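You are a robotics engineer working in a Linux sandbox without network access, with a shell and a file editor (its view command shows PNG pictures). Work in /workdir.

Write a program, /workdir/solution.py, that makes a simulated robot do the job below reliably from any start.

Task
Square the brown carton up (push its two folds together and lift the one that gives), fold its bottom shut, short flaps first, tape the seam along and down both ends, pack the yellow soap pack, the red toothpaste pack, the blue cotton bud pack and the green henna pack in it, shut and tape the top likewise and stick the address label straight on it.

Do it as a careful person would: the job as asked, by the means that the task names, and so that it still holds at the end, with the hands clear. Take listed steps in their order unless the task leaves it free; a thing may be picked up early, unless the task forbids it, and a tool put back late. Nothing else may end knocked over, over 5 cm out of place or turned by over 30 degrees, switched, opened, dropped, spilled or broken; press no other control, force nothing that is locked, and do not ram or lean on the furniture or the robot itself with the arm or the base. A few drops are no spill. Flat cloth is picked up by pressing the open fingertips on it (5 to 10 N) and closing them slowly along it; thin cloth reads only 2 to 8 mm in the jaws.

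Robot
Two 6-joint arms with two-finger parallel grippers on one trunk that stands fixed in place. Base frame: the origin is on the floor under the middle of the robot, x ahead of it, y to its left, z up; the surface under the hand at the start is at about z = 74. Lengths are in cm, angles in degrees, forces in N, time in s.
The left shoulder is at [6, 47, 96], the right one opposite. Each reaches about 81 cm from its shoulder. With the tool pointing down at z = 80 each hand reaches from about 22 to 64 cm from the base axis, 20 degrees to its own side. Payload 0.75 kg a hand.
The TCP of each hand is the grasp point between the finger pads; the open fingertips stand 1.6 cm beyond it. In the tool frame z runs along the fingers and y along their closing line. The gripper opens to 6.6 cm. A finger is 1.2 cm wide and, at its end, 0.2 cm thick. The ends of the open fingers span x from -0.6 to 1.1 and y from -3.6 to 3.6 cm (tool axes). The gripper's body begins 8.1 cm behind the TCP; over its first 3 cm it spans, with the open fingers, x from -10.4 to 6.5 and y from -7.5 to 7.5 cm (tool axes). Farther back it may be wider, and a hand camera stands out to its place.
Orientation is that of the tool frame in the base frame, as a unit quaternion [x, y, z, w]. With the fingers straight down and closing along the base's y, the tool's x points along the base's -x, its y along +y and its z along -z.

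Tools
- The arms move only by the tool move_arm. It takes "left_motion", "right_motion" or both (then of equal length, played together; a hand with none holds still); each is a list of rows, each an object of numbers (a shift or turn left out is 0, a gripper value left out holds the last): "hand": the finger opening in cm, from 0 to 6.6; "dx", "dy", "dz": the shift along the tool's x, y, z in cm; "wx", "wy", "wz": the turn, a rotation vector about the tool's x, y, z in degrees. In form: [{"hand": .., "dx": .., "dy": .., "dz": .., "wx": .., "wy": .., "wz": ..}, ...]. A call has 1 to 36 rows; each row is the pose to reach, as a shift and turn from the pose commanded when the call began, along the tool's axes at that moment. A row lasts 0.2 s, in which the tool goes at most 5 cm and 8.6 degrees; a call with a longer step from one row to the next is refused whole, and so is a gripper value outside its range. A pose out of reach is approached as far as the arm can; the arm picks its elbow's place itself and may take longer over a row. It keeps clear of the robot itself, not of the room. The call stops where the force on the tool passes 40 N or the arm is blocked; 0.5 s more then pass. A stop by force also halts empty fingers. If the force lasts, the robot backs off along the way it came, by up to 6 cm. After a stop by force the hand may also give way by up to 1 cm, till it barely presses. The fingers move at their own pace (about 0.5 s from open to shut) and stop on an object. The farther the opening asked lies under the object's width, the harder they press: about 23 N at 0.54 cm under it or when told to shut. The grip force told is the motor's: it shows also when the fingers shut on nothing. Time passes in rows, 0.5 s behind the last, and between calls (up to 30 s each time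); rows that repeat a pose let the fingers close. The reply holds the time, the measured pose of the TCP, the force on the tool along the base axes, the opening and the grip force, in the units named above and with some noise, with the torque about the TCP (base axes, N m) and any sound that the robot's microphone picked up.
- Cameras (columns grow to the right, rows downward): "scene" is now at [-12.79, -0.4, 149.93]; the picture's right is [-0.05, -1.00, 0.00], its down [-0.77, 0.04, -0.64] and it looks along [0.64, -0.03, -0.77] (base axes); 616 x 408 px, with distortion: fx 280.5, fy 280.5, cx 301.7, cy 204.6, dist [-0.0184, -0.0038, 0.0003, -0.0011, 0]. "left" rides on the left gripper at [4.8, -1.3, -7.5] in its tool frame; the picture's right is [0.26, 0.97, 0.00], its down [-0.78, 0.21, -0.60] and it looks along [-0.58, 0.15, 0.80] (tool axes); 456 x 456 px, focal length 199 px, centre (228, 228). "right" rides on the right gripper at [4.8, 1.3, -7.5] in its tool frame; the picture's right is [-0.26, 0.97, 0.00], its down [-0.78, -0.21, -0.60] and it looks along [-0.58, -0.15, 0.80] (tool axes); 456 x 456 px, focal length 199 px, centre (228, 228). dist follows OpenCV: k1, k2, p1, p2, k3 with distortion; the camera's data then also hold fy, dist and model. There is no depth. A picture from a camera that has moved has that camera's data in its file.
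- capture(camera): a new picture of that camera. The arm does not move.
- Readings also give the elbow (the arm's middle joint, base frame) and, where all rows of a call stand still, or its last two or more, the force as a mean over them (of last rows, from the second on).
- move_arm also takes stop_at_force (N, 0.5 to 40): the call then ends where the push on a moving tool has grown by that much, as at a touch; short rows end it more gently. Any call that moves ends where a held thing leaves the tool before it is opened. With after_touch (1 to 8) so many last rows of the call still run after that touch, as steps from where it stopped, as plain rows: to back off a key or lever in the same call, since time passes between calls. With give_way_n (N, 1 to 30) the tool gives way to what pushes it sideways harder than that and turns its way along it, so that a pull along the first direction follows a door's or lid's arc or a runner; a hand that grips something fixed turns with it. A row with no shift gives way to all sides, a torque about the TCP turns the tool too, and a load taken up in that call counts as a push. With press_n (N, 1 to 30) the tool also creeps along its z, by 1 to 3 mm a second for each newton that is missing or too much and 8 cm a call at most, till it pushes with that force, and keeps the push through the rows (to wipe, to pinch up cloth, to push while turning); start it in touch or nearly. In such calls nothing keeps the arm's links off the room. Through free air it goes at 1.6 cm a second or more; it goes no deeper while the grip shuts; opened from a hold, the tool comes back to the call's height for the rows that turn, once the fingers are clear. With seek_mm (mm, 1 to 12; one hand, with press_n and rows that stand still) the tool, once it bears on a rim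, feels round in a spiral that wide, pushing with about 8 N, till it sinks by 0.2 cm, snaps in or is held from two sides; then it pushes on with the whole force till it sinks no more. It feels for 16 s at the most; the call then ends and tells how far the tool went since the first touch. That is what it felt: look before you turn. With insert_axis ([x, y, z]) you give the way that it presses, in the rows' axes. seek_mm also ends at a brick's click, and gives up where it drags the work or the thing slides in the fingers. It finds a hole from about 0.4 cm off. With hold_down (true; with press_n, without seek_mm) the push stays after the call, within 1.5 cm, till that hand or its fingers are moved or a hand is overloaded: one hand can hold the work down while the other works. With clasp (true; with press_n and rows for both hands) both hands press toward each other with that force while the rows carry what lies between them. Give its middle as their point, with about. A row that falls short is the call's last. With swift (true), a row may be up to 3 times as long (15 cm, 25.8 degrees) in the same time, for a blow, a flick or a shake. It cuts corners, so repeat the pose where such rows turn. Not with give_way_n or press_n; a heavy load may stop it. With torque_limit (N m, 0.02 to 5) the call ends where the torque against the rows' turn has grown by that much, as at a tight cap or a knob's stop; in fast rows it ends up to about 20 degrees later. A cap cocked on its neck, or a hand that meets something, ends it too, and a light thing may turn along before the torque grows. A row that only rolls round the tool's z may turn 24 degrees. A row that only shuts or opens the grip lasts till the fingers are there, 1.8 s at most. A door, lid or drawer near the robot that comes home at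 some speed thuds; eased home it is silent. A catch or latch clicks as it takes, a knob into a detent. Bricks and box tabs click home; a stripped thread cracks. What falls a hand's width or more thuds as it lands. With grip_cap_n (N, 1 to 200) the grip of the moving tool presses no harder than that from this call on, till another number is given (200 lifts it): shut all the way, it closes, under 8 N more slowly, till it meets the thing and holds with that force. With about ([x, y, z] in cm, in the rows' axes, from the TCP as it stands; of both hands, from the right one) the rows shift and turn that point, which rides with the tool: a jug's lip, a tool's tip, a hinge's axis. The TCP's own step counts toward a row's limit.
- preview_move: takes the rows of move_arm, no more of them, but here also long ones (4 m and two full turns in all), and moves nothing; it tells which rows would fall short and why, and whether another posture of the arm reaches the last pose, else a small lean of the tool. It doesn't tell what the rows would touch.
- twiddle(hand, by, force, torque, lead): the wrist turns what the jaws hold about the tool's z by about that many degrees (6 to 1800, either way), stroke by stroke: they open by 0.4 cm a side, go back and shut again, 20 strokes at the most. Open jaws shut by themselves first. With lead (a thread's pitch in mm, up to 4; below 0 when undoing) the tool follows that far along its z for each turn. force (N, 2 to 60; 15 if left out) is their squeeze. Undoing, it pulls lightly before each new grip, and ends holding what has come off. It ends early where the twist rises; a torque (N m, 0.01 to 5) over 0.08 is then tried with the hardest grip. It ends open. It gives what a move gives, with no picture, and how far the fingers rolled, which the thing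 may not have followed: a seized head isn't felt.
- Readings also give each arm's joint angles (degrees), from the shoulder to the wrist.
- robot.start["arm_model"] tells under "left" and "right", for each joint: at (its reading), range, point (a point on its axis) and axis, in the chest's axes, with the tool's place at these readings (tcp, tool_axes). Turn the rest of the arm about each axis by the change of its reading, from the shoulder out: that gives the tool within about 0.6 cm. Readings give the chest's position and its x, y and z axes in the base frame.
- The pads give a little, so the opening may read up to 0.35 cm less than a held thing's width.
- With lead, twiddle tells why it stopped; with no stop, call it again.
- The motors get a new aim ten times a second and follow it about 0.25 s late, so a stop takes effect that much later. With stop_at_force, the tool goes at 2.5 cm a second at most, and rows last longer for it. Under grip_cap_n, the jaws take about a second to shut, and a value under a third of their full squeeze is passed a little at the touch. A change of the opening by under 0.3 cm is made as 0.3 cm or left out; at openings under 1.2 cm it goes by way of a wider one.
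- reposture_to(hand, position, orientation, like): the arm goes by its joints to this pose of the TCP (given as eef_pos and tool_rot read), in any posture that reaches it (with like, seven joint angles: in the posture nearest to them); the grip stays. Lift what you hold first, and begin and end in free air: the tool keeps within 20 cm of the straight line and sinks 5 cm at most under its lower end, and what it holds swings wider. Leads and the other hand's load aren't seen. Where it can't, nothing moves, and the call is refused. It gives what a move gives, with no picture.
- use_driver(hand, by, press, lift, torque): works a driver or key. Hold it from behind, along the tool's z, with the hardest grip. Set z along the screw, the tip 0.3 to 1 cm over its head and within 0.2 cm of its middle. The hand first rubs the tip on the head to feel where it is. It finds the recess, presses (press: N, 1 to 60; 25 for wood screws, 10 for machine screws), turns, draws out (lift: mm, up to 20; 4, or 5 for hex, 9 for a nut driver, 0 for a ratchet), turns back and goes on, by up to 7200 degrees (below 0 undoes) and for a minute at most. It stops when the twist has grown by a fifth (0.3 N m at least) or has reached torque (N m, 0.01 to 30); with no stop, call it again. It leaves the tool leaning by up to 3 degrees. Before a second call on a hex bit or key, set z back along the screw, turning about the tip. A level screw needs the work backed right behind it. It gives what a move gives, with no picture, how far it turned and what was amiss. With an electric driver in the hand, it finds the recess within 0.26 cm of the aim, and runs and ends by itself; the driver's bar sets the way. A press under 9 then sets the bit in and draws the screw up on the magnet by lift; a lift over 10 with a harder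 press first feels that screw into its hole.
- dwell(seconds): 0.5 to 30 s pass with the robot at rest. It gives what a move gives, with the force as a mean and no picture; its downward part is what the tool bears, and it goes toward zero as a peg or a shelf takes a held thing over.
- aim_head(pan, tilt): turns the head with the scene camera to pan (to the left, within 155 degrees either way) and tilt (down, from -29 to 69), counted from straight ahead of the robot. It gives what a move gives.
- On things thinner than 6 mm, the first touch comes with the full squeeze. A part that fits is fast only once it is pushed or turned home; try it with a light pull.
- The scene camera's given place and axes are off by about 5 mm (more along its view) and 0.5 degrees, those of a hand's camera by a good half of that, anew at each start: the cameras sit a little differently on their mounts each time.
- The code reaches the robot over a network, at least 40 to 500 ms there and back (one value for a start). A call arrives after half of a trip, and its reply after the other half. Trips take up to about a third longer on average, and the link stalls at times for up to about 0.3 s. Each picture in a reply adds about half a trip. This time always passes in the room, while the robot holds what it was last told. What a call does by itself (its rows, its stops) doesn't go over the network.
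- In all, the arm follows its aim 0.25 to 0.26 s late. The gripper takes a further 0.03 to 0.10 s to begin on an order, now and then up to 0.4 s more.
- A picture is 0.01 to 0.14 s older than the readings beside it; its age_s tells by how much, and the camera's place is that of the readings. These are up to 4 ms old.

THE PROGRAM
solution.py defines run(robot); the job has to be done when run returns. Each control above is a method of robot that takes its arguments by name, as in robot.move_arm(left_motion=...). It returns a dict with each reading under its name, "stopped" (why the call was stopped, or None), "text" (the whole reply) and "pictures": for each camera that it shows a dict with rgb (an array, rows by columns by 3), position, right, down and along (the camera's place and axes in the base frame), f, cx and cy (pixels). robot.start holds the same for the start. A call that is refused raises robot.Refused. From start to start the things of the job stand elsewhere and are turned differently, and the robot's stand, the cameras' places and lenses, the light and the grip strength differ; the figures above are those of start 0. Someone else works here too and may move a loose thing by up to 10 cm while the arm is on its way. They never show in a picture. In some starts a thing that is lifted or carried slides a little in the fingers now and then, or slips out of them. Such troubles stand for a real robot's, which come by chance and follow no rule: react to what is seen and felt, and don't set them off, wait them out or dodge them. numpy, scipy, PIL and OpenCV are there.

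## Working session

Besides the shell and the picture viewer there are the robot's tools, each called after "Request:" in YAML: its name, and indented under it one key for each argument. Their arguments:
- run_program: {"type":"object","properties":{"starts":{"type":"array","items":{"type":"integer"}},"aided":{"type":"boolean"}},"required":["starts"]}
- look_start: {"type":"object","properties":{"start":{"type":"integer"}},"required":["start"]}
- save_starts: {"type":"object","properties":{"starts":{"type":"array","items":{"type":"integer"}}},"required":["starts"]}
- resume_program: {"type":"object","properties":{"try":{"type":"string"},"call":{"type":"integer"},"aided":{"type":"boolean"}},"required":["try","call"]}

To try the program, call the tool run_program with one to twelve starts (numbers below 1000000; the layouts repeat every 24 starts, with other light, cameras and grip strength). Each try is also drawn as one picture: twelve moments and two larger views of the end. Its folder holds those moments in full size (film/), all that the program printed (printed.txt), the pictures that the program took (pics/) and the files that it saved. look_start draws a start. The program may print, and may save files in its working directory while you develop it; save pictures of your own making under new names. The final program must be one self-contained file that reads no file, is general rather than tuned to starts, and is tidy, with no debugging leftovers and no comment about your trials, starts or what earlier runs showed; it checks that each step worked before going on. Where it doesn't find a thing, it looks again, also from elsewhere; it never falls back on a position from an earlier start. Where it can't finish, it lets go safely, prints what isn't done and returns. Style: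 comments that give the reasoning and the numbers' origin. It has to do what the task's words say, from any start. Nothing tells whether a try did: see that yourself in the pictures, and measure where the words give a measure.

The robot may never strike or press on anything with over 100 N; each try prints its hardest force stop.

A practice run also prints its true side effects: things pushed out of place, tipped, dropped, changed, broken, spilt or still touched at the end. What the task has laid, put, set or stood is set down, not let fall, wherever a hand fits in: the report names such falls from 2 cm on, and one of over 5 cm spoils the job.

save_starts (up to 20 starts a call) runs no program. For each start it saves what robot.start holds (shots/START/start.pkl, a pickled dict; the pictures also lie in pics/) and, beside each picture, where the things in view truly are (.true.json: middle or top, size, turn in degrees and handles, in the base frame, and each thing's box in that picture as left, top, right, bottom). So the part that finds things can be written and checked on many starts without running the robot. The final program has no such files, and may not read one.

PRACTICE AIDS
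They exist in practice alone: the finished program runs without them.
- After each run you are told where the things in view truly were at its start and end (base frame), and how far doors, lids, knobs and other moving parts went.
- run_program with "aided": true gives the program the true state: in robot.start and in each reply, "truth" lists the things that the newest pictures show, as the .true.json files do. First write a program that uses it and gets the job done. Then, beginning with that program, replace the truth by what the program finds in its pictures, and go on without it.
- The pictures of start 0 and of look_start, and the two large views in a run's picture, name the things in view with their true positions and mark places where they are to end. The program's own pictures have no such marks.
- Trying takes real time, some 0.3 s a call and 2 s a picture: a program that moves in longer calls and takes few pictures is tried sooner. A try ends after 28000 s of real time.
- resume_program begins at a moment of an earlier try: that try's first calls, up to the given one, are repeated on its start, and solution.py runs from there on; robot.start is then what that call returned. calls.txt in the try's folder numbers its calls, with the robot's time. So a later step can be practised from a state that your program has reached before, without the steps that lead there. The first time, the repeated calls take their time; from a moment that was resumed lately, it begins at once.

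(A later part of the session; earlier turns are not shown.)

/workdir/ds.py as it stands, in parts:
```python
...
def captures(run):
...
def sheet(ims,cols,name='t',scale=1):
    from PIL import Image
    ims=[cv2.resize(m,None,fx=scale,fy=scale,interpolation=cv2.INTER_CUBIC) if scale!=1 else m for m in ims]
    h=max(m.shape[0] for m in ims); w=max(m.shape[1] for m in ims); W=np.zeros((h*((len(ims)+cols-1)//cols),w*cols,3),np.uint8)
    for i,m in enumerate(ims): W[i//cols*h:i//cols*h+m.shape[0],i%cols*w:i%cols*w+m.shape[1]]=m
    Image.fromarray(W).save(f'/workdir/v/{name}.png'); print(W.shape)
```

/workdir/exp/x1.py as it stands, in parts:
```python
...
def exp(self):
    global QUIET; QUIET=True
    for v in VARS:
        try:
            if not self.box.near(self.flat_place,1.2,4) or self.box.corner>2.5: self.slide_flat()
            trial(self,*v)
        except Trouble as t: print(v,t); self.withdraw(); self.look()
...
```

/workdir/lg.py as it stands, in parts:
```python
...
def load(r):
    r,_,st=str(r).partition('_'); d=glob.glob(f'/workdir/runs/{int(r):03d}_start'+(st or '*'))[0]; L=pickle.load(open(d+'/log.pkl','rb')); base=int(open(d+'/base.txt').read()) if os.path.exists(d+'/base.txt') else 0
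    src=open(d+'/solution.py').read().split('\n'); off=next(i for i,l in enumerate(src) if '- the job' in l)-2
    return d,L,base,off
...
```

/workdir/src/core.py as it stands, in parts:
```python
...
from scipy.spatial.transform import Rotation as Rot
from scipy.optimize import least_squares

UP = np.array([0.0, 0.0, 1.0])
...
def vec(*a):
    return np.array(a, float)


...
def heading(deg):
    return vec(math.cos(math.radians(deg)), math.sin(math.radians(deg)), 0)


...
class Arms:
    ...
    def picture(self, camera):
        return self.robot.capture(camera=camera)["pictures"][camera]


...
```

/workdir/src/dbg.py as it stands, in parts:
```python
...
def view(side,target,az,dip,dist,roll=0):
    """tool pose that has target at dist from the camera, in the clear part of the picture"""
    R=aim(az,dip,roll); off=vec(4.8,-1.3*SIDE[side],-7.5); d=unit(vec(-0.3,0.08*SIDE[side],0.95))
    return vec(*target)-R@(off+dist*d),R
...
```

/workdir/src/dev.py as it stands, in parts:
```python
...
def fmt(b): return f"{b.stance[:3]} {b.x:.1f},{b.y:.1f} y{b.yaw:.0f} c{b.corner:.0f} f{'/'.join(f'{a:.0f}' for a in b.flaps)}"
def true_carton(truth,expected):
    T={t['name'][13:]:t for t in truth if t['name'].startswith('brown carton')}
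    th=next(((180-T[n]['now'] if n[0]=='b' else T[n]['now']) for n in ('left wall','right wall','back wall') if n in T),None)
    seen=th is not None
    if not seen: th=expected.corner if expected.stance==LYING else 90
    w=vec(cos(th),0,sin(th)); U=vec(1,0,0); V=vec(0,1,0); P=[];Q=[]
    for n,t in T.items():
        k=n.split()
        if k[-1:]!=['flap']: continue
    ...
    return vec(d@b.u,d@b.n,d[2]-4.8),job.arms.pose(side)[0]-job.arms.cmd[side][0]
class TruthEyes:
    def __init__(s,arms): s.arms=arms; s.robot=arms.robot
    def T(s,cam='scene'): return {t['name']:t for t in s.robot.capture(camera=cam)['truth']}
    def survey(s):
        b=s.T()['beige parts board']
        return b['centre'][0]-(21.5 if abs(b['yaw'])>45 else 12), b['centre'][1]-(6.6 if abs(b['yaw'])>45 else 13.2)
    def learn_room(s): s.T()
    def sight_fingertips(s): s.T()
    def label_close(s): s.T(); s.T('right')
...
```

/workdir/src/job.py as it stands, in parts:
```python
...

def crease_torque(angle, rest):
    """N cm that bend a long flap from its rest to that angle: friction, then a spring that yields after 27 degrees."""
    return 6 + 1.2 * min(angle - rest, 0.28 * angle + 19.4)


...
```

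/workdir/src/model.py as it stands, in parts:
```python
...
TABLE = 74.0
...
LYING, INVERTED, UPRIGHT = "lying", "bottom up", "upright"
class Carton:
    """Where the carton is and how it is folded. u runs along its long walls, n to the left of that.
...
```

```bash
cd /workdir && ls runs | tail -14 && python3 - <<'P'
from ds import *
for r in ('63','64_1','64_4','64_11','64_16','65'):
    C=captures(r)
    print(r,len(C),' '.join(f"{c['n']}{c['cam'][0]}:{c['who'][:8]}" for c in C))
P
nproc; python3 -c "import cv2,scipy,numpy; print(cv2.__version__,scipy.__version__,numpy.__version__)"
```

```text
056_start2
057_start2
058_start2
059_start2
060_start2
061_start2
062_start2
063_start2
064_start1
064_start11
064_start16
064_start4
065_start1
065_start4
63 39 79s:carton 82s:gun 85r:gun_clos 91r:held_gun 92s:held_gun 95r:held_gun 96s:held_gun 115r:held_gun 116s:held_gun 122s:carton 138s:carton 150s:carton 152s:pack 155l:pack_clo 162s:carton 172s:pack 175l:pack_clo 182s:carton 192s:pack 195l:pack_clo 202s:carton 212s:pack 215l:pack_clo 222s:carton 232s:carton 245s:carton 270s:carton 273s:gun 276r:gun_clos 280r:held_gun 281s:held_gun 284r:held_gun 285s:held_gun 309r:held_gun 310s:held_gun 316s:carton 330s:carton 332s:label 353s:carton
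64_1 64 3s:learn_ro 8s:sight_fi 10s:sight_fi 17s:survey 18s:carton 21s:still_th 26s:carton 28s:still_th 45s:carton 47s:still_th 52s:carton 54s:still_th 71s:carton 73s:still_th 78s:carton 80s:still_th 95s:carton 97s:still_th 113s:carton 118s:still_th 128s:carton 131s:still_th 140s:carton 149s:carton 152s:gun 155r:gun_clos 161r:held_gun 162s:held_gun 165r:held_gun 166s:held_gun 175r:held_gun 176s:held_gun 179r:held_gun 180s:held_gun 182r:held_gun 183s:held_gun 192r:held_gun 193s:held_gun 199s:carton 205s:still_th 216s:carton 219s:still_th 226s:carton 231s:still_th 237s:carton 239s:pack 242l:pack_clo 248s:carton 258s:pack 261l:pack_clo 268s:carton 278s:pack 281l:pack_clo 286s:carton 296s:pack 299l:pack_clo 306s:carton 316s:carton 321s:still_th 330s:carton 358s:carton 368s:carton 378s:carton 381s:carton
64_4 17 3s:learn_ro 8s:sight_fi 10s:sight_fi 17s:survey 18s:carton 21s:still_th 28s:carton 30s:still_th 37s:carton 39s:still_th 46s:carton 48s:still_th 55s:carton 57s:still_th 64s:carton 66s:still_th 73s:carton
64_11 39 3s:learn_ro 8s:sight_fi 10s:sight_fi 17s:survey 18s:carton 21s:still_th 26s:carton 28s:still_th 37s:carton 39s:still_th 54s:carton 56s:still_th 74s:carton 76s:still_th 92s:carton 97s:still_th 107s:carton 110s:still_th 117s:carton 126s:carton 129s:gun 132r:gun_clos 137r:held_gun 138s:held_gun 141r:held_gun 142s:held_gun 151r:held_gun 152s:held_gun 155r:held_gun 156s:held_gun 158r:held_gun 159s:held_gun 168r:held_gun 169s:held_gun 175s:carton 181s:still_th 192s:carton 195s:carton 198s:carton
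64_16 23 3s:learn_ro 8s:sight_fi 10s:sight_fi 17s:survey 18s:carton 21s:still_th 26s:carton 28s:still_th 45s:carton 47s:still_th 52s:carton 54s:still_th 69s:carton 71s:still_th 87s:carton 92s:still_th 102s:carton 105s:still_th 114s:carton 118s:carton 121s:carton 124s:carton 127s:carton
65 27 3s:learn_ro 8s:sight_fi 10s:sight_fi 17s:survey 18s:carton 21s:still_th 26s:carton 28s:trial 52s:carton 54s:still_th 62s:carton 64s:still_th 72s:carton 74s:still_th 82s:carton 84s:still_th 92s:carton 94s:still_th 102s:carton 104s:still_th 112s:carton 114s:still_th 122s:carton 124s:still_th 129s:carton 131s:trial 141s:carton
2
4.12.0 1.16.1 2.3.5
```

```bash
cd /workdir && python3 - <<'P'
from ds import *
C=[c for c in captures('64_1') if c['who']=='carton']
sheet([c['pic']['rgb'][60:330,140:500] for c in C[:12]],4,scale=1.2)
print([c['n'] for c in C])
P
```

```text
(972, 1728, 3)
[18, 26, 45, 52, 71, 78, 95, 113, 128, 140, 149, 199, 216, 226, 237, 248, 268, 286, 306, 316, 330, 358, 368, 378, 381]
```

View /workdir/v/t.png

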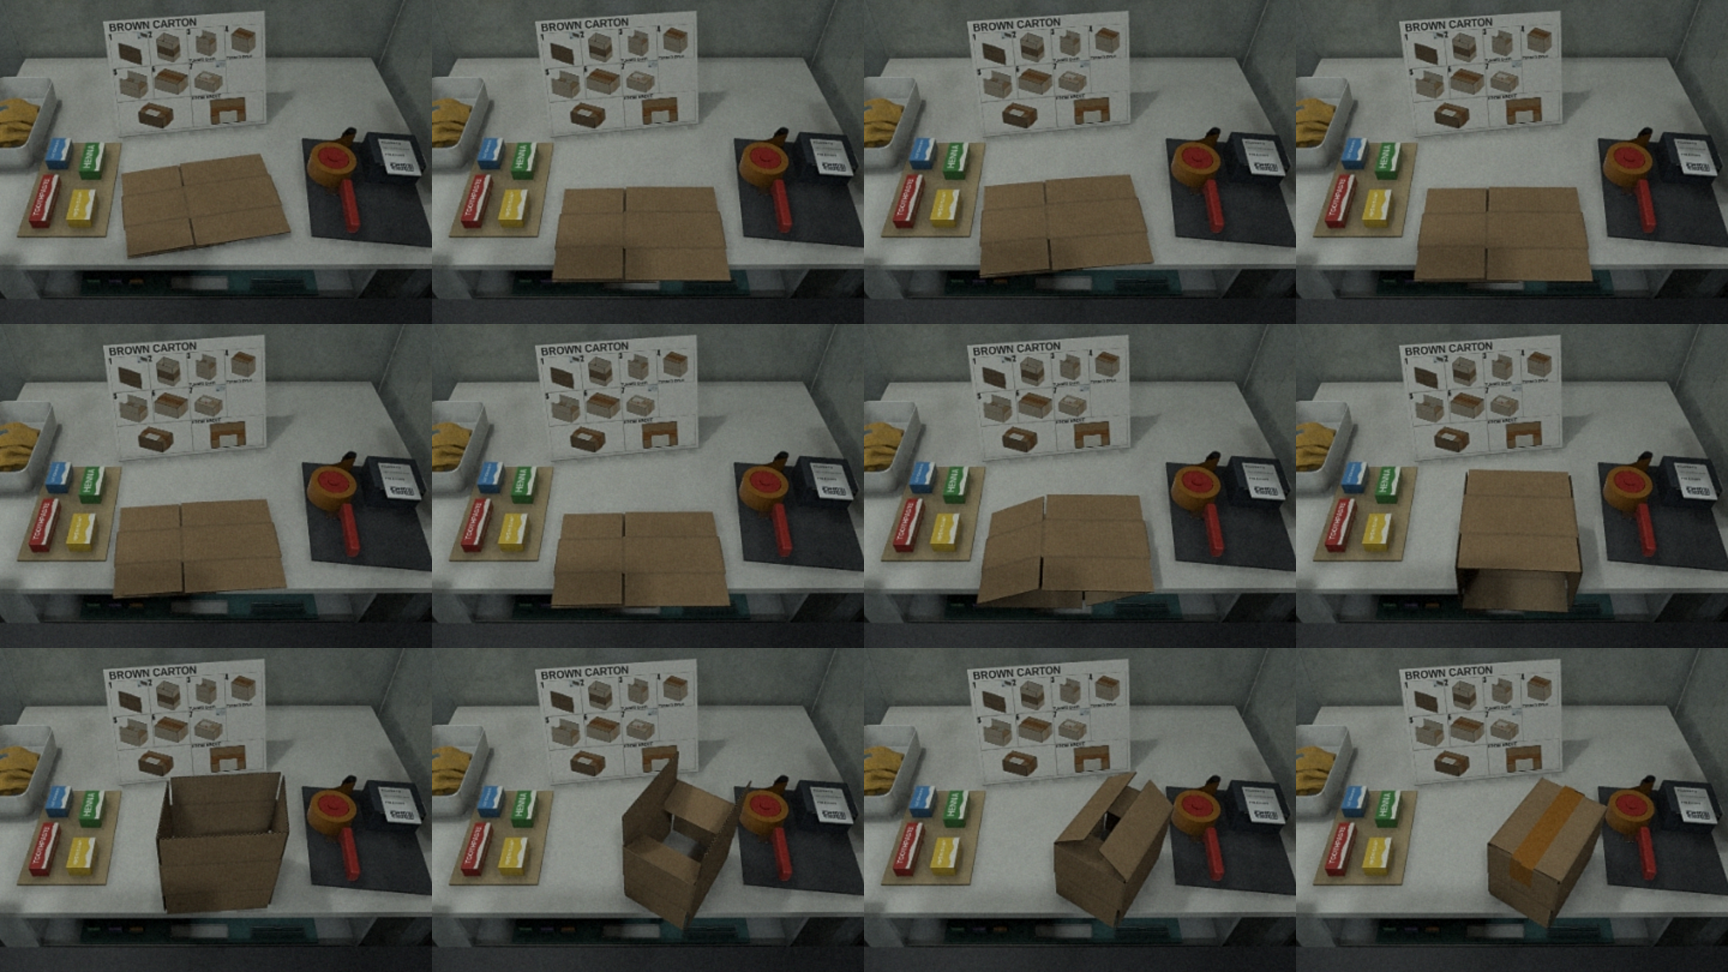

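```bash
cd /workdir && python3 - <<'P'
from ds import *
C={c['n']:c for c in captures('64_1')}
g=lambda m:np.clip(m*1.6,0,255).astype(np.uint8)
ims=[cv2.resize(g(C[n]['pic']['rgb'][70:298,290:518]),None,fx=2,fy=2,interpolation=cv2.INTER_CUBIC) for n in (162,166,176,180)]+[g(C[n]['pic']['rgb']) for n in (155,165,179,242)]
sheet(ims,4)
P
```

```text
(912, 1824, 3)
```

View /workdir/v/t.png

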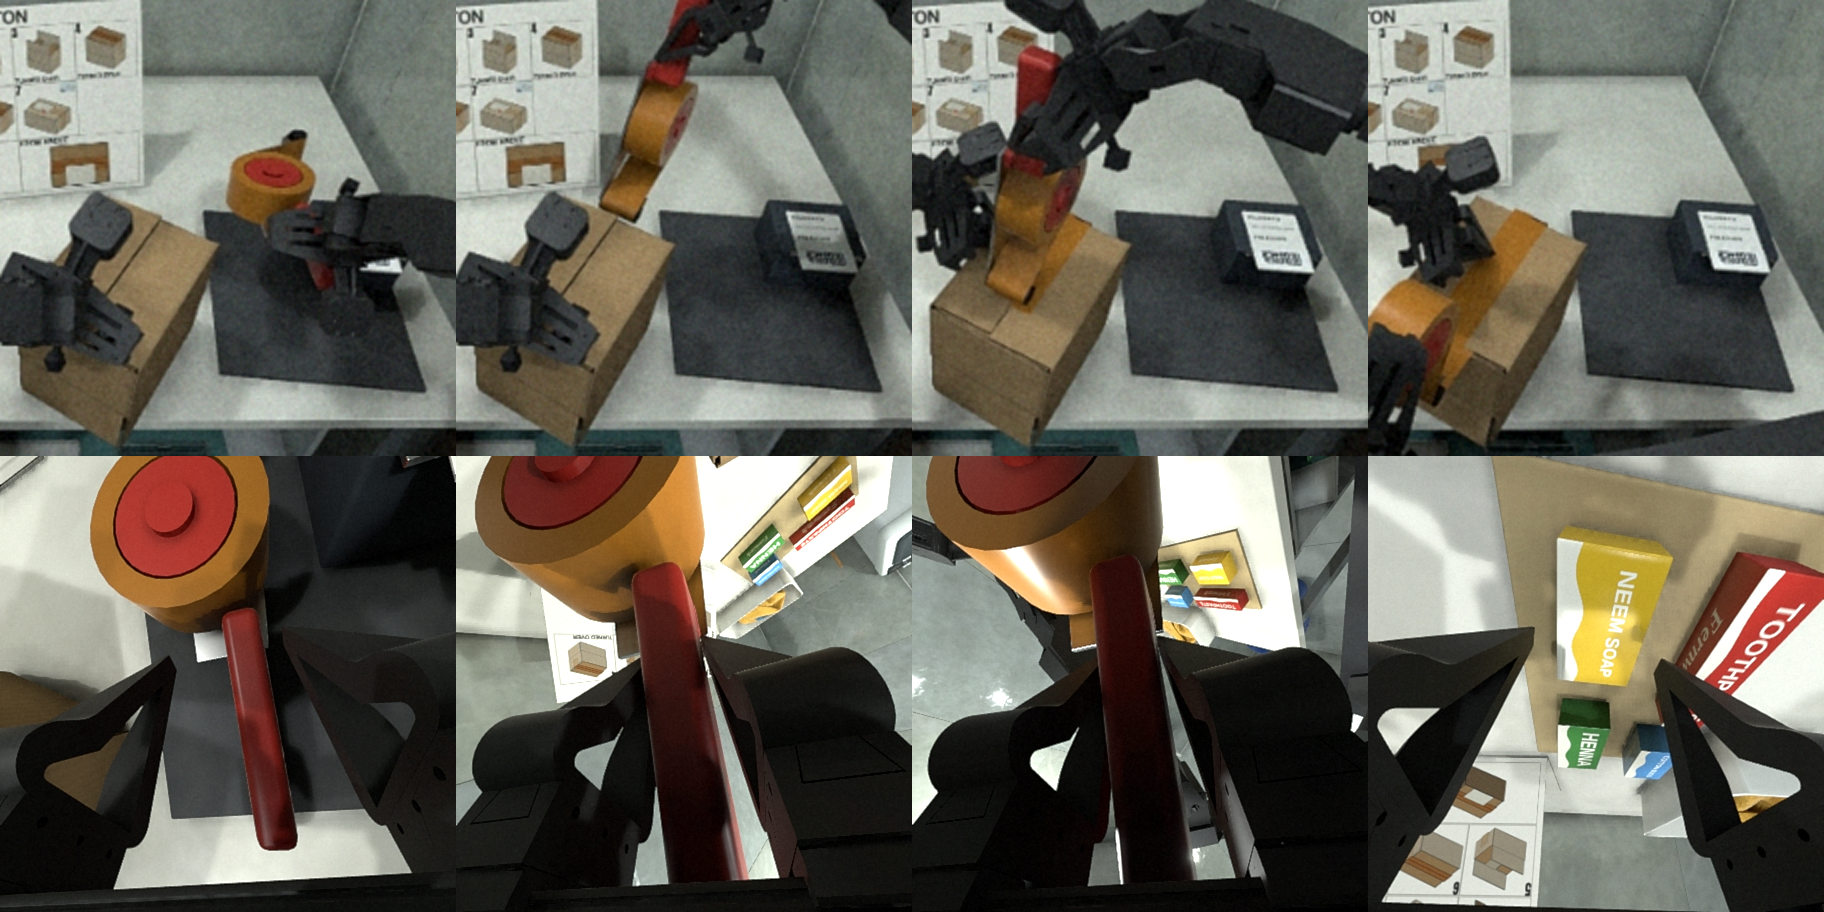

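```bash
cd /workdir
cat > src/eyes.py <<'E'


# ---------------------------------------------------------------- seeing

# Colours against the table's white, as measured in the pictures: log red/green, log green/blue, their
# spread, and the least and greatest brightness.
PALETTE = {"white": (0, 0, 0.05, 0.36, 9), "dark": (-0.03, -0.04, 0.08, 0, 0.33),
           "card": (0.19, 0.28, 0.05, 0.12, 0.7), "board": (0.1, 0.25, 0.04, 0.62, 9),
           "tape": (0.38, 0.72, 0.11, 0.12, 9), "red": (0.95, 0.08, 0.22, 0.08, 9),
           "yellow": (0.11, 0.85, 0.12, 0.3, 9), "green": (-0.5, 0.5, 0.2, 0.1, 9), "blue": (-0.5, -0.33, 0.16, 0.2, 9)}
CUBE = np.array([(a, b, c) for a in (0, 1) for b in (0, 1) for c in (0, 1)], float)


class View:
    """A picture and its camera. white: the table's colour in that camera; found here if not given."""

    def __init__(self, picture, white=None):
        self.origin = vec(*picture["position"])
        self.axes = np.array([picture[k] for k in ("right", "down", "along")], float).T
        self.focal = vec(picture["f"], picture.get("fy", picture["f"]))
        self.middle = vec(picture["cx"], picture["cy"])
        self.dist = vec(*picture.get("dist", (0,) * 5))
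        rgb = cv2.GaussianBlur(np.asarray(picture["rgb"], np.float32), (0, 0), 0.7)
        if white is None:
            table = sample(rgb, self.pixels(np.mgrid[36:66, -28:22, TABLE:TABLE + 1].reshape(3, -1).T))
            white = np.median(table[table.min(1) >= np.percentile(table.min(1), 85)], axis=0)
        self.white = white
        self.rgb = rgb / np.float32(white)
        self.bright = self.rgb.mean(2)
        r, g, b = np.log(self.rgb + 0.02).transpose(2, 0, 1)
        grain = (0.012 / (self.rgb[..., 1] + 0.02)) ** 2
        odds = {}
        for name, (rg, gb, spread, least, most) in PALETTE.items():
            outside = np.maximum(0, np.maximum(least - self.bright, self.bright - most))
            variance = spread ** 2 + grain
            odds[name] = np.exp(-((r - g - rg) ** 2 + (g - b - gb) ** 2) / (2 * variance) - (outside / 0.05) ** 2) / variance
        total = sum(odds.values()) + 0.01
        self.share = {name: (odd / total).astype(np.float32) for name, odd in odds.items()}

    def pixels(self, points):
        local = (points - self.origin) @ self.axes
        flat = local[..., :2] / np.maximum(local[..., 2:], 0.5)
        k1, k2, p1, p2, _ = self.dist
        r2 = np.minimum((flat ** 2).sum(-1, keepdims=True), 3)
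        slant = p1 * flat[..., 1:] + p2 * flat[..., :1]
        return (flat * (1 + k1 * r2 + k2 * r2 ** 2 + 2 * slant) + r2 * vec(p2, p1)) * self.focal + self.middle

    def evidence(self, **weights):
        return sum(np.float32(weight) * self.share[name] for name, weight in weights.items())


def sample(image, pixels):
    at = np.float32(pixels).reshape(1, -1, 2)
    return cv2.remap(image, at, None, cv2.INTER_LINEAR)[0].reshape(pixels.shape[:-1] + image.shape[2:])
E
cat > ev.py <<'E'
import sys,pickle,json,glob,time
exec(open('/workdir/src/core.py').read()+open('/workdir/src/model.py').read()+open('/workdir/src/eyes.py').read())
from ds import captures,sheet
np.set_printoptions(precision=1,suppress=True,linewidth=200)
def shot(s): return pickle.load(open(f'/workdir/shots/{s}/start.pkl','rb'))
COL=dict(white=(255,255,255),dark=(0,0,0),card=(150,90,40),board=(255,150,255),tape=(255,140,0),red=(255,0,0),yellow=(255,255,0),green=(0,200,0),blue=(0,80,255))
def classes(v):
    im=sum(v.share[k][...,None]*np.array(c) for k,c in COL.items())+(1-sum(v.share.values()))[...,None]*np.array((0,255,255))
    return im.astype(np.uint8)
def shown(v): return np.clip(v.rgb*235,0,255).astype(np.uint8)
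E
python3 - <<'P'
exec(open('/workdir/ev.py').read())
ims=[]
for s in (0,3,5,7,8,9,12,13,15,17,18,19):
    t=time.time(); v=View(shot(s)['pictures']['scene']); ims.append(classes(v)[70:330,90:540])
print(time.time()-t)
sheet(ims,4)
P
```

```text
0.056550025939941406
(780, 1800, 3)
```

View /workdir/v/t.png

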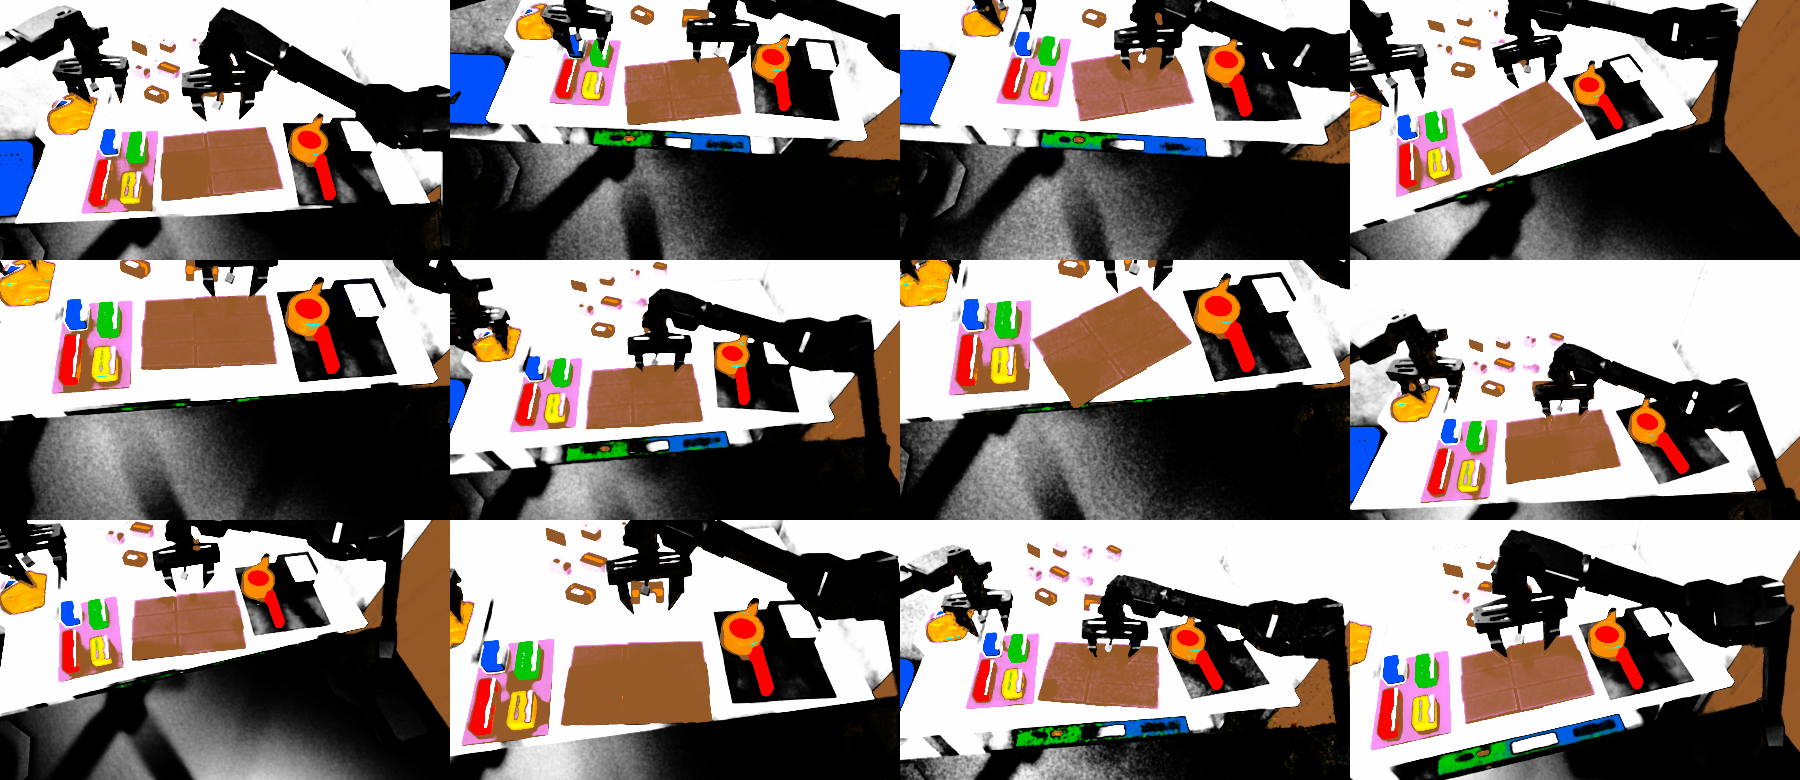

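```bash
cd /workdir && python3 - <<'P'
exec(open('/workdir/ev.py').read())
np.set_printoptions(precision=2,suppress=True,linewidth=200)
def ch(v,P):
    c=np.median(sample(v.rgb,v.pixels(P)).reshape(-1,3),axis=0); l=np.log(c+.02); return np.array([l[0]-l[1],l[1]-l[2],c.mean()])
R={}
for s in range(20):
    v=View(shot(s)['pictures']['scene']); T={t['name']:t for t in json.load(open(glob.glob(f'shots/{s}/pics/*scene.true.json')[0]))} if 0 else None
    j=json.load(open(glob.glob(f'shots/{s}/pics/*scene*.true.json')[0]))
    if s==0: print(type(j), j if isinstance(j,dict) and 0 else '')
    L=j if isinstance(j,list) else next(x for x in j.values() if isinstance(x,list))
    T={t['name']:t for t in L}
    if s==0: print([(n,{k:x for k,x in t.items() if k!='name'}) for n,t in T.items() if not n.startswith('brown')])
    g=np.mgrid[-1:1.1:.5,-1:1.1:.5,0:1].reshape(3,-1).T
    t=T.get('brown carton back wall')
    if t: R.setdefault('card',[]).append(ch(v,vec(*t['centre'])+g*2))
    t=T.get('beige parts board')
    if t: R.setdefault('board',[]).append(ch(v,vec(*t['centre'])+g*.5))
    for n in T:
        if 'pack' in n:
            t=T[n]; c=vec(*t['centre']); h=heading(t['yaw']); m=heading(t['yaw']+90); sz=t['size']
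            R.setdefault(n+' top',[]).append(ch(v,np.array([c+UP*sz[2]/2+h*a*(sz[0]/2-.6)+m*b for a in(-1,1) for b in (0,.5,1,1.3)])))
            R.setdefault(n+' end',[]).append(ch(v,np.array([c-h*np.sign(h[0])*sz[0]/2+m*b for b in (0,.5,1,-.5)])))
for k,a in R.items(): a=np.array(a); print(k,len(a),np.median(a,0),np.percentile(a,10,axis=0),np.percentile(a,90,axis=0))
P
```

```text
<class 'dict'> 
[('yellow soap pack', {'centre': [30.3, 21.8, 76.4], 'size': [8.5, 5.2, 3.2], 'yaw': 0.0, 'tilt': 0, 'foot_top_z': [74.8, 78.0], 'box': [209, 242, 233, 274]}), ('red toothpaste pack', {'centre': [32.6, 30.8, 76.4], 'size': [13.5, 3.8, 3.2], 'yaw': 0.0, 'tilt': 0, 'foot_top_z': [74.8, 78.0], 'box': [179, 231, 204, 276]}), ('blue cotton bud pack', {'centre': [47.8, 30.8, 76.6], 'size': [8.0, 5.0, 3.6], 'yaw': 0.0, 'tilt': 0, 'foot_top_z': [74.8, 78.4], 'box': [190, 199, 212, 225]}), ('green henna pack', {'centre': [45.3, 21.8, 76.5], 'size': [10.0, 5.0, 3.4], 'yaw': 0.0, 'tilt': 0, 'foot_top_z': [74.8, 78.2], 'box': [217, 202, 237, 232]}), ('address label', {'centre': [41.5, -48.3, 82.3], 'size': [7.6, 11.4, 0.0], 'yaw': -94.0, 'tilt': 0, 'foot_top_z': [82.2, 82.4], 'box': [431, 193, 467, 221]}), ('beige parts board', {'centre': [38.8, 25.8, 74.4], 'size': [20.0, 30.0, 0.8], 'yaw': -90.0, 'tilt': 0, 'foot_top_z': [74.0, 74.8], 'box': [171, 200, 249, 284]})]
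card 20 [0.19 0.28 0.57] [0.19 0.27 0.55] [0.21 0.3  0.6 ]
board 19 [0.1  0.24 0.69] [0.09 0.22 0.44] [0.12 0.31 0.75]
yellow soap pack top 20 [0.13 0.66 0.74] [0.12 0.49 0.55] [0.17 0.92 0.87]
yellow soap pack end 20 [0.19 0.97 0.42] [0.17 0.66 0.3 ] [0.2  1.07 0.49]
red toothpaste pack top 20 [0.73 0.1  0.53] [0.51 0.08 0.46] [0.85 0.15 0.59]
red toothpaste pack end 20 [0.95 0.14 0.31] [0.58 0.08 0.25] [1.02 0.24 0.4 ]
blue cotton bud pack top 20 [-0.34 -0.26  0.74] [-0.47 -0.32  0.57] [-0.2  -0.2   0.82]
blue cotton bud pack end 20 [-0.4  -0.27  0.34] [-0.47 -0.31  0.25] [-0.31 -0.1   0.43]
green henna pack top 20 [-0.36  0.37  0.51] [-0.5   0.21  0.41] [-0.18  0.53  0.72]
green henna pack end 20 [-0.48  0.6   0.28] [-0.53  0.56  0.2 ] [-0.3   0.7   0.31]
```

```bash
cd /workdir && sed -i 's/^from scipy.optimize import least_squares/from scipy.optimize import least_squares, minimize/' src/core.py && python3 - <<'P'
s=open('/workdir/src/eyes.py').read()
s=s.replace('"card": (0.19, 0.28, 0.05, 0.12, 0.7), "board": (0.1, 0.25, 0.04, 0.62, 9)','"card": (0.2, 0.29, 0.045, 0.12, 0.7), "board": (0.09, 0.23, 0.035, 0.4, 9)')
s=s.replace('"yellow": (0.11, 0.85, 0.12, 0.3, 9)','"yellow": (0.15, 0.88, 0.12, 0.25, 9)').replace('"tape": (0.38, 0.72, 0.11, 0.12, 9)','"tape": (0.4, 0.72, 0.1, 0.12, 9)')
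s+='''

def climb(score, start, steps, rounds=2):
    """The values near start with the highest score. steps: how far off each may well be."""
    best, steps = vec(*start), vec(*steps)
    for k in range(rounds):
        corners = np.vstack([np.zeros(len(best)), np.eye(len(best)) * (-0.5) ** k])
        found = minimize(lambda z: -score(best + z * steps), corners[0], method="Nelder-Mead",
                         options=dict(initial_simplex=corners, xatol=0.02, fatol=1e9, maxfev=70 * len(best)))
        best = best + found.x * steps
    return best


class Window:
    """The part of a view round some points, enlarged so that a fraction of a pixel counts."""

    def __init__(self, view, points, margin, zoom, *maps):
        self.view, self.zoom = view, zoom
        at, size = view.pixels(points.reshape(-1, 3)), view.bright.shape[::-1]
        self.low = np.clip(at.min(0) - margin, 0, np.subtract(size, 4)).astype(int)
        (x0, y0), (x1, y1) = self.low, np.clip(at.max(0) + margin, self.low + 4, size).astype(int)
        self.maps = [cv2.resize(image[y0:y1, x0:x1], None, fx=zoom, fy=zoom) for image in maps]

    def paint(self, parts, numbers=None):
        """Which of the convex parts, each given by its corners, covers each pixel; later ones lie on top."""
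        canvas = np.zeros(self.maps[0].shape, np.uint8)
        for corners, number in zip(parts, numbers or [1] * len(parts)):
            at = (self.view.pixels(corners) - self.low + 0.5) * self.zoom - 0.5
            cv2.fillConvexPoly(canvas, cv2.convexHull(np.int32(at * 16)), number, shift=4)
        return canvas

    def score(self, parts, numbers=None):
        """The evidence under the parts, in pixels of the picture. A part's number tells its map, from 1 on."""
        canvas = self.paint(parts, numbers)
        return sum(cv2.mean(image, mask)[0] * cv2.countNonZero(mask) for image, mask in
                   ((image, np.uint8(canvas == k + 1)) for k, image in enumerate(self.maps))) / self.zoom ** 2


def slabs(panels):
    return panels[:, None, 0] + CUBE @ panels[:, 1:]


class CartonFinder:
    """Fits the carton's panels to a scene picture: they must cover what has the card's colour, and their
    visible edges must lie on steps in brightness."""

    def __init__(self, view, ignored):
        self.view = view
        self.card = view.evidence(card=1, white=-1, board=-0.5, dark=-0.3) * ~ignored
        shade = np.log(view.bright + 0.03)
        self.slope = np.dstack([cv2.Sobel(shade, -1, *way) / 8 for way in ((1, 0), (0, 1))])

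    def edges(self, panels):
        corner, a, b = panels[:, 0] + panels[:, 3] / 2, panels[:, 1], panels[:, 2]
        starts, runs = np.stack([corner, corner + b, corner, corner + a], 1), np.stack([a, a, b, b], 1)
        points = (starts[:, :, None] + runs[:, :, None] * np.linspace(0.05, 0.95, 12)[:, None]).reshape(-1, 3)
        # A point is hidden where the ray to it passes through a panel well in front of it.
        inverse = np.linalg.inv(np.stack([a, b, np.cross(a, b)], 1))
        eye, rays = (self.view.origin - corner)[:, None] @ inverse, (points - self.view.origin) @ inverse
        way = -eye[..., 2] / rays[..., 2]
        hit = np.abs(eye[..., :2] + way[..., None] * rays[..., :2] - 0.5).max(-1) < 0.5
        seen = ~(hit & (way < 0.992)).any(0).reshape(-1, 12)
        at = self.view.pixels(points).reshape(-1, 12, 2)
        run = (at[:, -1] - at[:, 0]) / 11
        length = np.linalg.norm(run, axis=1, keepdims=True) + 1e-6
        step = np.abs(sample(self.slope, at) @ (run[:, ::-1] * (1, -1) / length)[..., None])[..., 0]
        return (seen * length * (step / (step + 0.04) - 0.3)).sum()

    def fit(self, expected):
        """The carton that fits best near the expected one, and its score."""
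        window = Window(self.view, slabs(expected.panels()), 60, 2, self.card)
        lying = expected.stance == LYING

        def build(values):
            x, y, yaw, corner, *flaps = values
            return Carton(expected.stance, x, y, yaw, np.clip(corner, 2, 135), flaps)

        def score(values, edges=2.5):
            box = build(values)
            panels = box.panels()
            # What can't be seen stays as expected.
            doubt = np.abs(np.subtract(box.flaps, expected.flaps)).sum() + (0 if lying else 3 * abs(box.corner - expected.corner))
            return window.score(slabs(panels)) + (edges and edges * self.edges(panels)) - 0.5 * doubt

        def adjust(values, which, steps, **how):
            def changed(part):
                result = values.copy()
                result[which] = part
                return result
            return changed(climb(lambda part: score(changed(part), **how), values[which], steps, 1))

        values = vec(expected.x, expected.y, expected.yaw, expected.corner, *expected.flaps)
        values = adjust(values, [0, 1, 2], (3, 3, 10), edges=0)
        for _ in range(2):
            if not lying:
                for k in range(4, 8):
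                    values = max((np.r_[values[:k], angle, values[k + 1:]] for angle in (values[k], *range(-75, 120, 6))), key=score)
                values = adjust(values, [4, 5, 6, 7], (4, 4, 4, 4))
            values = adjust(values, [0, 1, 2, 3], (0.5, 0.5, 2, 6 if lying else 2))
        return build(values), score(values)
'''
open('/workdir/src/eyes.py','w').write(s)
P
cat >> ev.py <<'E'
_d=open('/workdir/src/dev.py').read(); exec(_d[:_d.index('class TruthEyes')].replace('precision=1','precision=1'))
exec(open('/workdir/src/job.py').read().split('def crease_torque')[0])
def draw(v,box,z=3,pad=25,col=(0,255,255)):
    P=box.panels(); at=v.pixels(slabs(P).reshape(-1,3)); c=(at.min(0)+at.max(0))/2; lo=np.maximum(c-(85,80),0).astype(int)
    im=cv2.resize(shown(v)[lo[1]:lo[1]+160,lo[0]:lo[0]+170],None,fx=z,fy=z,interpolation=cv2.INTER_CUBIC)
    for p in P:
        c0=p[0]+p[3]/2; q=(v.pixels(np.array([c0,c0+p[1],c0+p[1]+p[2],c0+p[2]]))-lo+.5)*z-.5
        cv2.polylines(im,[np.int32(q*16)],True,col,1,cv2.LINE_AA,4)
    return im
E
cat > exp/v1.py <<'E'
exec(open('/workdir/ev.py').read())
ims=[]
for run in sys.argv[1:]:
    C=captures(run); white=View(C[0]['pic']).white
    for c in C:
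        if c['who']!='carton': continue
        e=Carton(*c['expected']); v=View(c['pic'],white); t=time.time()
        F=CartonFinder(v,np.zeros(v.bright.shape,bool)); b,sc=F.fit(e); T=true_carton(c['truth'],e)
        print(run,c['n'],f'{time.time()-t:.1f}s',fmt(b),'|',(f"{T.stance[:3]} d {b.x-T.x:.1f},{b.y-T.y:.1f} y{b.yaw-T.yaw:.0f} c{b.corner-T.corner:.0f} f{np.round(np.subtract(b.flaps,T.flaps)).astype(int)} {T.unseen}" if T else None),f'{sc:.0f}')
        ims.append(draw(v,b,2))
sheet(ims[:25],5)
E
python3 exp/v1.py 64_1
```

```text
64_1 18 0.4s lyi 45.9,5.8 y-80 c2 f0/0/0/0 | lyi d 0.8,-0.5 y-0 c0 f[0 0 0 0] c 7917
64_1 26 0.3s lyi 38.0,4.4 y-90 c2 f0/0/0/0 | lyi d 0.0,-0.5 y-0 c0 f[0 0 0 0] c 9733
64_1 45 0.4s lyi 39.9,6.5 y-85 c2 f0/0/0/0 | lyi d 0.0,-0.5 y-0 c0 f[0 0 0 0] c 9152
64_1 52 0.4s lyi 38.1,4.6 y-91 c2 f0/0/0/0 | lyi d 0.0,-0.6 y0 c0 f[0 0 0 0] c 9772
64_1 71 0.3s lyi 40.5,6.9 y-85 c2 f0/0/0/0 | lyi d 0.2,-0.4 y2 c0 f[0 0 0 0] c 8986
64_1 78 0.3s lyi 37.7,4.5 y-90 c2 f0/0/0/0 | lyi d -0.0,-0.6 y-0 c0 f[0 0 0 0] c 9786
64_1 95 0.3s lyi 37.9,5.5 y-91 c26 f0/0/0/0 | lyi d 0.1,-0.5 y0 c-1 f[0 0 0 0]  10248
64_1 113 0.2s lyi 37.2,-5.5 y-92 c90 f0/0/0/0 | lyi d 0.1,-0.5 y0 c-0 f[0 0 0 0]  8691
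64_1 128 0.8s bot 38.5,-4.9 y-87 c87 f6/1/6/-1 | bot d 0.7,0.1 y-0 c6 f[ 6  1  6 -1] 23 7972
64_1 140 0.8s bot 39.5,-11.5 y-32 c86 f112/115/-0/-1 | bot d 0.4,-0.6 y1 c-4 f[6 2 0 1] c02 7773
64_1 149 0.8s bot 40.1,-11.7 y-33 c89 f102/110/51/61 | bot d 0.5,-0.8 y1 c-1 f[ 7  6 -2  7] c0 7149
64_1 199 0.8s bot 40.1,-12.0 y-32 c89 f75/104/95/-8 | bot d 0.5,-0.7 y1 c2 f[-15  -5   4 -99] 0 5471
64_1 216 0.8s upr 34.9,-2.4 y-18 c93 f8/-3/1/-2 | upr d -0.3,-0.4 y-1 c3 f[ 8 -4  1 -1] c0 7156
64_1 226 0.8s upr 38.5,-3.9 y-19 c91 f2/-1/1/2 | upr d -0.2,-0.3 y-0 c1 f[ 2 -2  2  2] c02 6322
64_1 237 0.8s upr 39.0,-3.9 y-19 c93 f1/1/-52/-45 | upr d 0.3,-0.5 y-1 c3 f[1 1 3 2] c0 5905
64_1 248 0.8s upr 39.0,-4.0 y-19 c93 f1/1/-57/-45 | upr d 0.4,-0.6 y-0 c0 f[ 1  1 -2  2] 13 5996
64_1 268 1.1s upr 39.0,-3.9 y-19 c93 f2/1/-54/-45 | upr d 0.4,-0.5 y0 c0 f[2 1 1 2] 01 5873
64_1 286 1.3s upr 39.0,-4.5 y-20 c94 f2/1/-54/-44 | upr d 0.4,-0.6 y-1 c1 f[2 1 1 3] 01 5544
64_1 306 1.3s upr 39.0,-4.4 y-19 c93 f2/0/-51/-44 | upr d 0.4,-0.5 y0 c1 f[2 0 4 3] 03 5057
64_1 316 1.2s upr 39.0,-4.8 y-20 c93 f1/1/-55/-44 | upr d 0.4,-0.5 y-2 c3 f[1 1 0 3] c0 4547
64_1 330 1.2s upr 39.2,-12.6 y-32 c94 f1/-0/-54/-44 | upr d 0.4,-0.7 y-1 c1 f[1 0 0 3] 02 4436
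64_1 358 1.4s upr 40.3,-7.2 y-19 c90 f58/99/-13/-2 | upr d 0.1,-0.3 y1 c-3 f[-37  -5 -67  26] 02 5483
64_1 368 1.1s upr 44.8,0.1 y-1 c78 f59/95/41/-16 | upr d 0.6,2.5 y14 c-12 f[-36  -9  57  -8] c01 4416
64_1 378 1.1s upr 49.0,-2.9 y-12 c89 f62/104/-12/-2 | upr d 0.2,-0.2 y0 c-1 f[-33   0   4   5] c01 5098
64_1 381 0.9s upr 49.0,-3.0 y-12 c91 f51/104/-12/-2 | upr d 0.2,-0.3 y0 c1 f[-44   0   3   5] c01 5035
(1600, 1700, 3)
```

View /workdir/v/t.png

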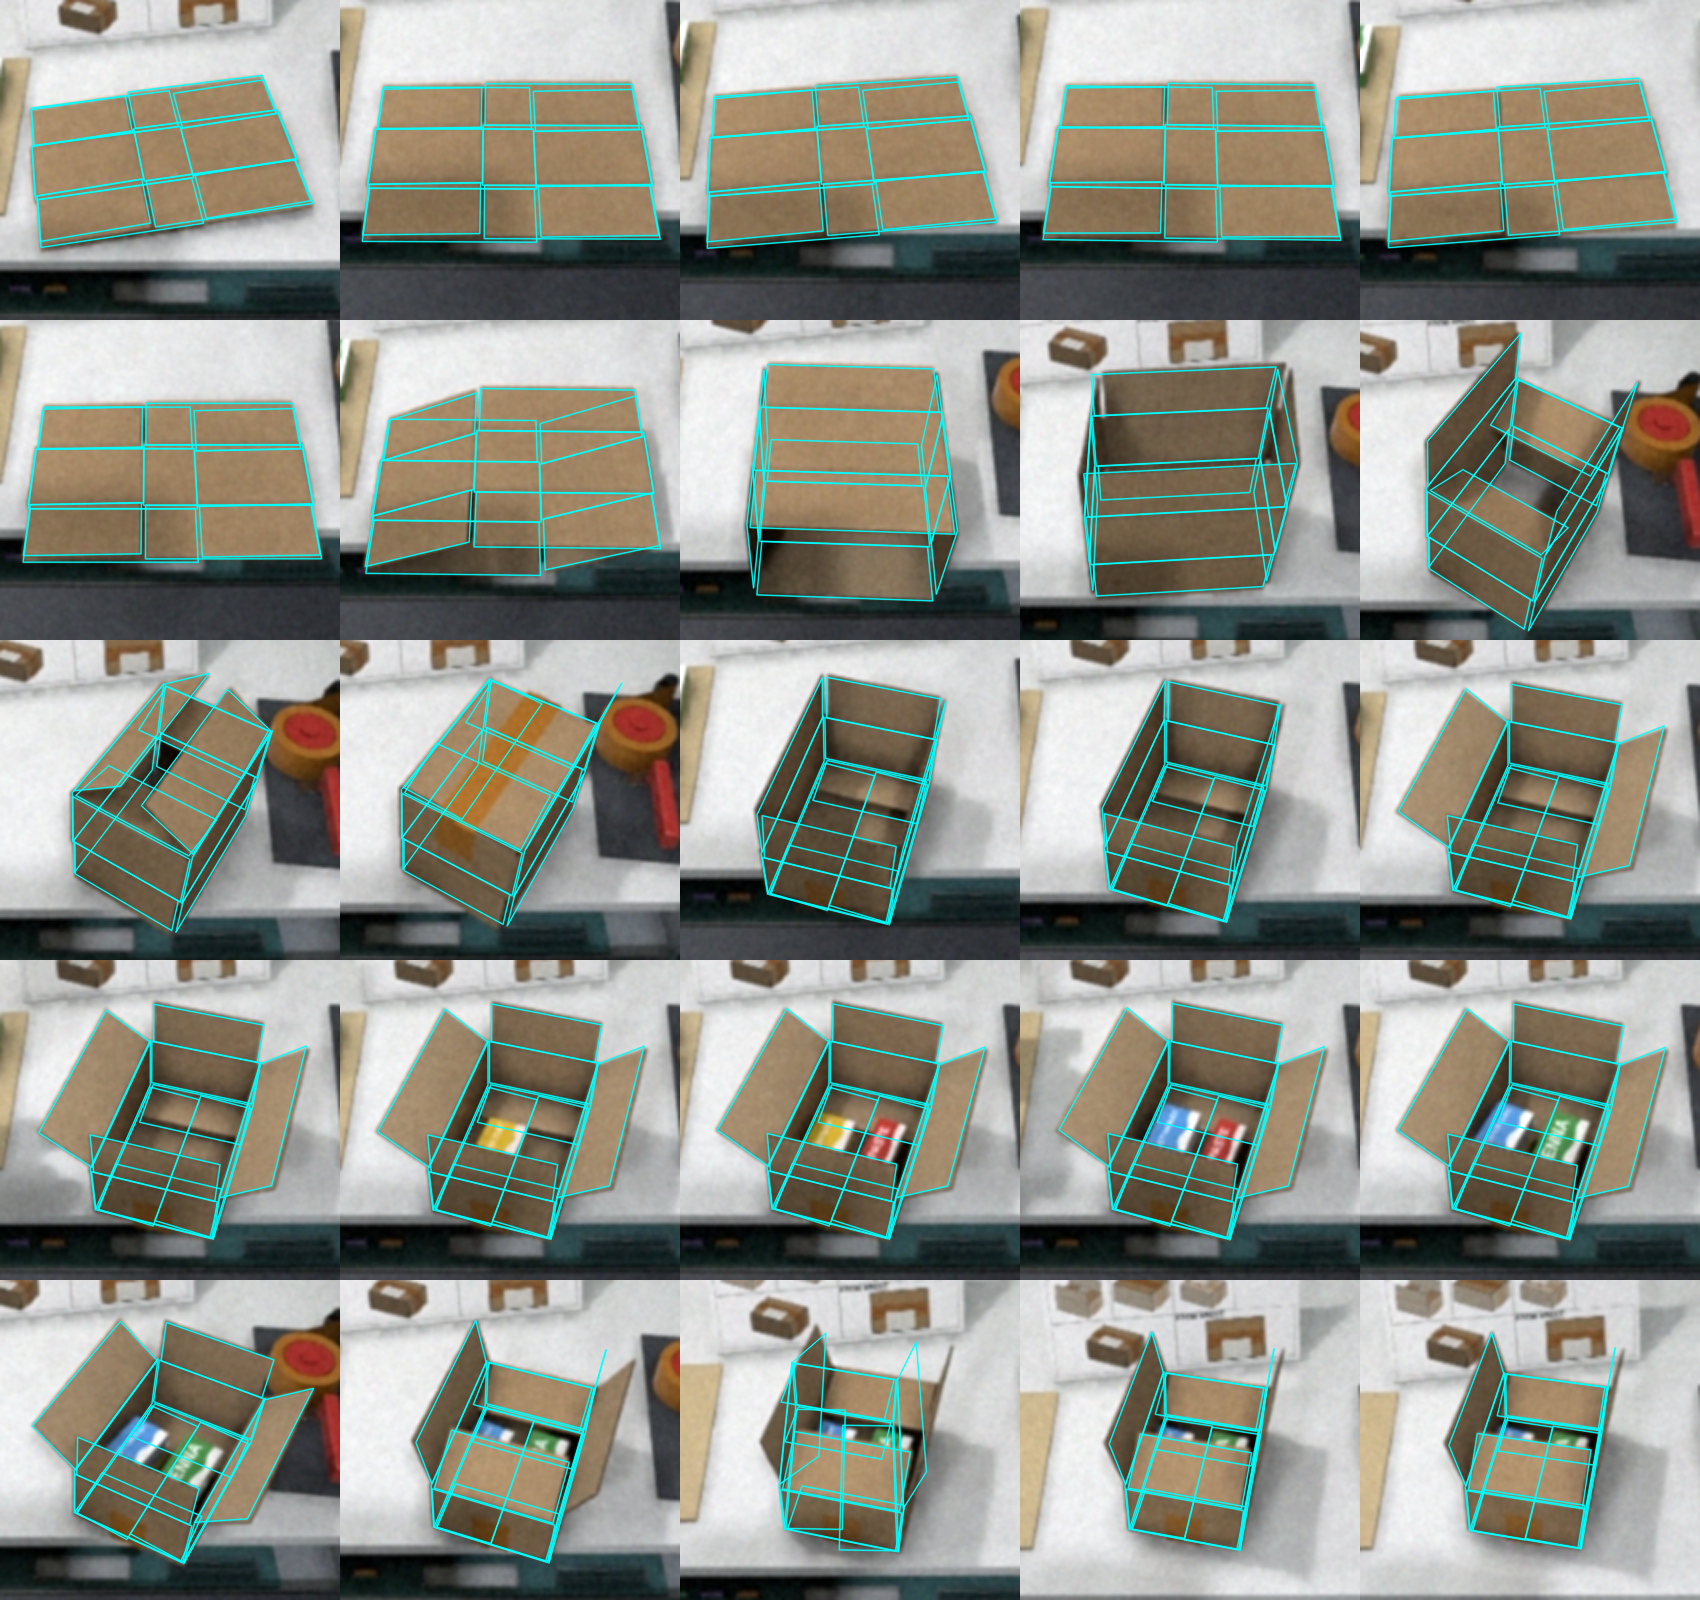

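```bash
cd /workdir && python3 - <<'P'
exec(open('/workdir/ev.py').read())
C=captures('64_1'); white=View(C[0]['pic']).white; ims=[]; im2=[]
for c in C:
    if c['n'] in (128,199,358,368,306):
        v=View(c['pic'],white); ims.append(classes(v)[130:310,230:410]); F=CartonFinder(v,np.zeros(v.bright.shape,bool)); g=np.linalg.norm(F.slope,axis=2)[130:310,230:410]
        im2.append(np.repeat(np.uint8(255*g/(g+.04))[...,None],3,2))
sheet(ims+im2,5,scale=2)
P
```

```text
(720, 1800, 3)
```

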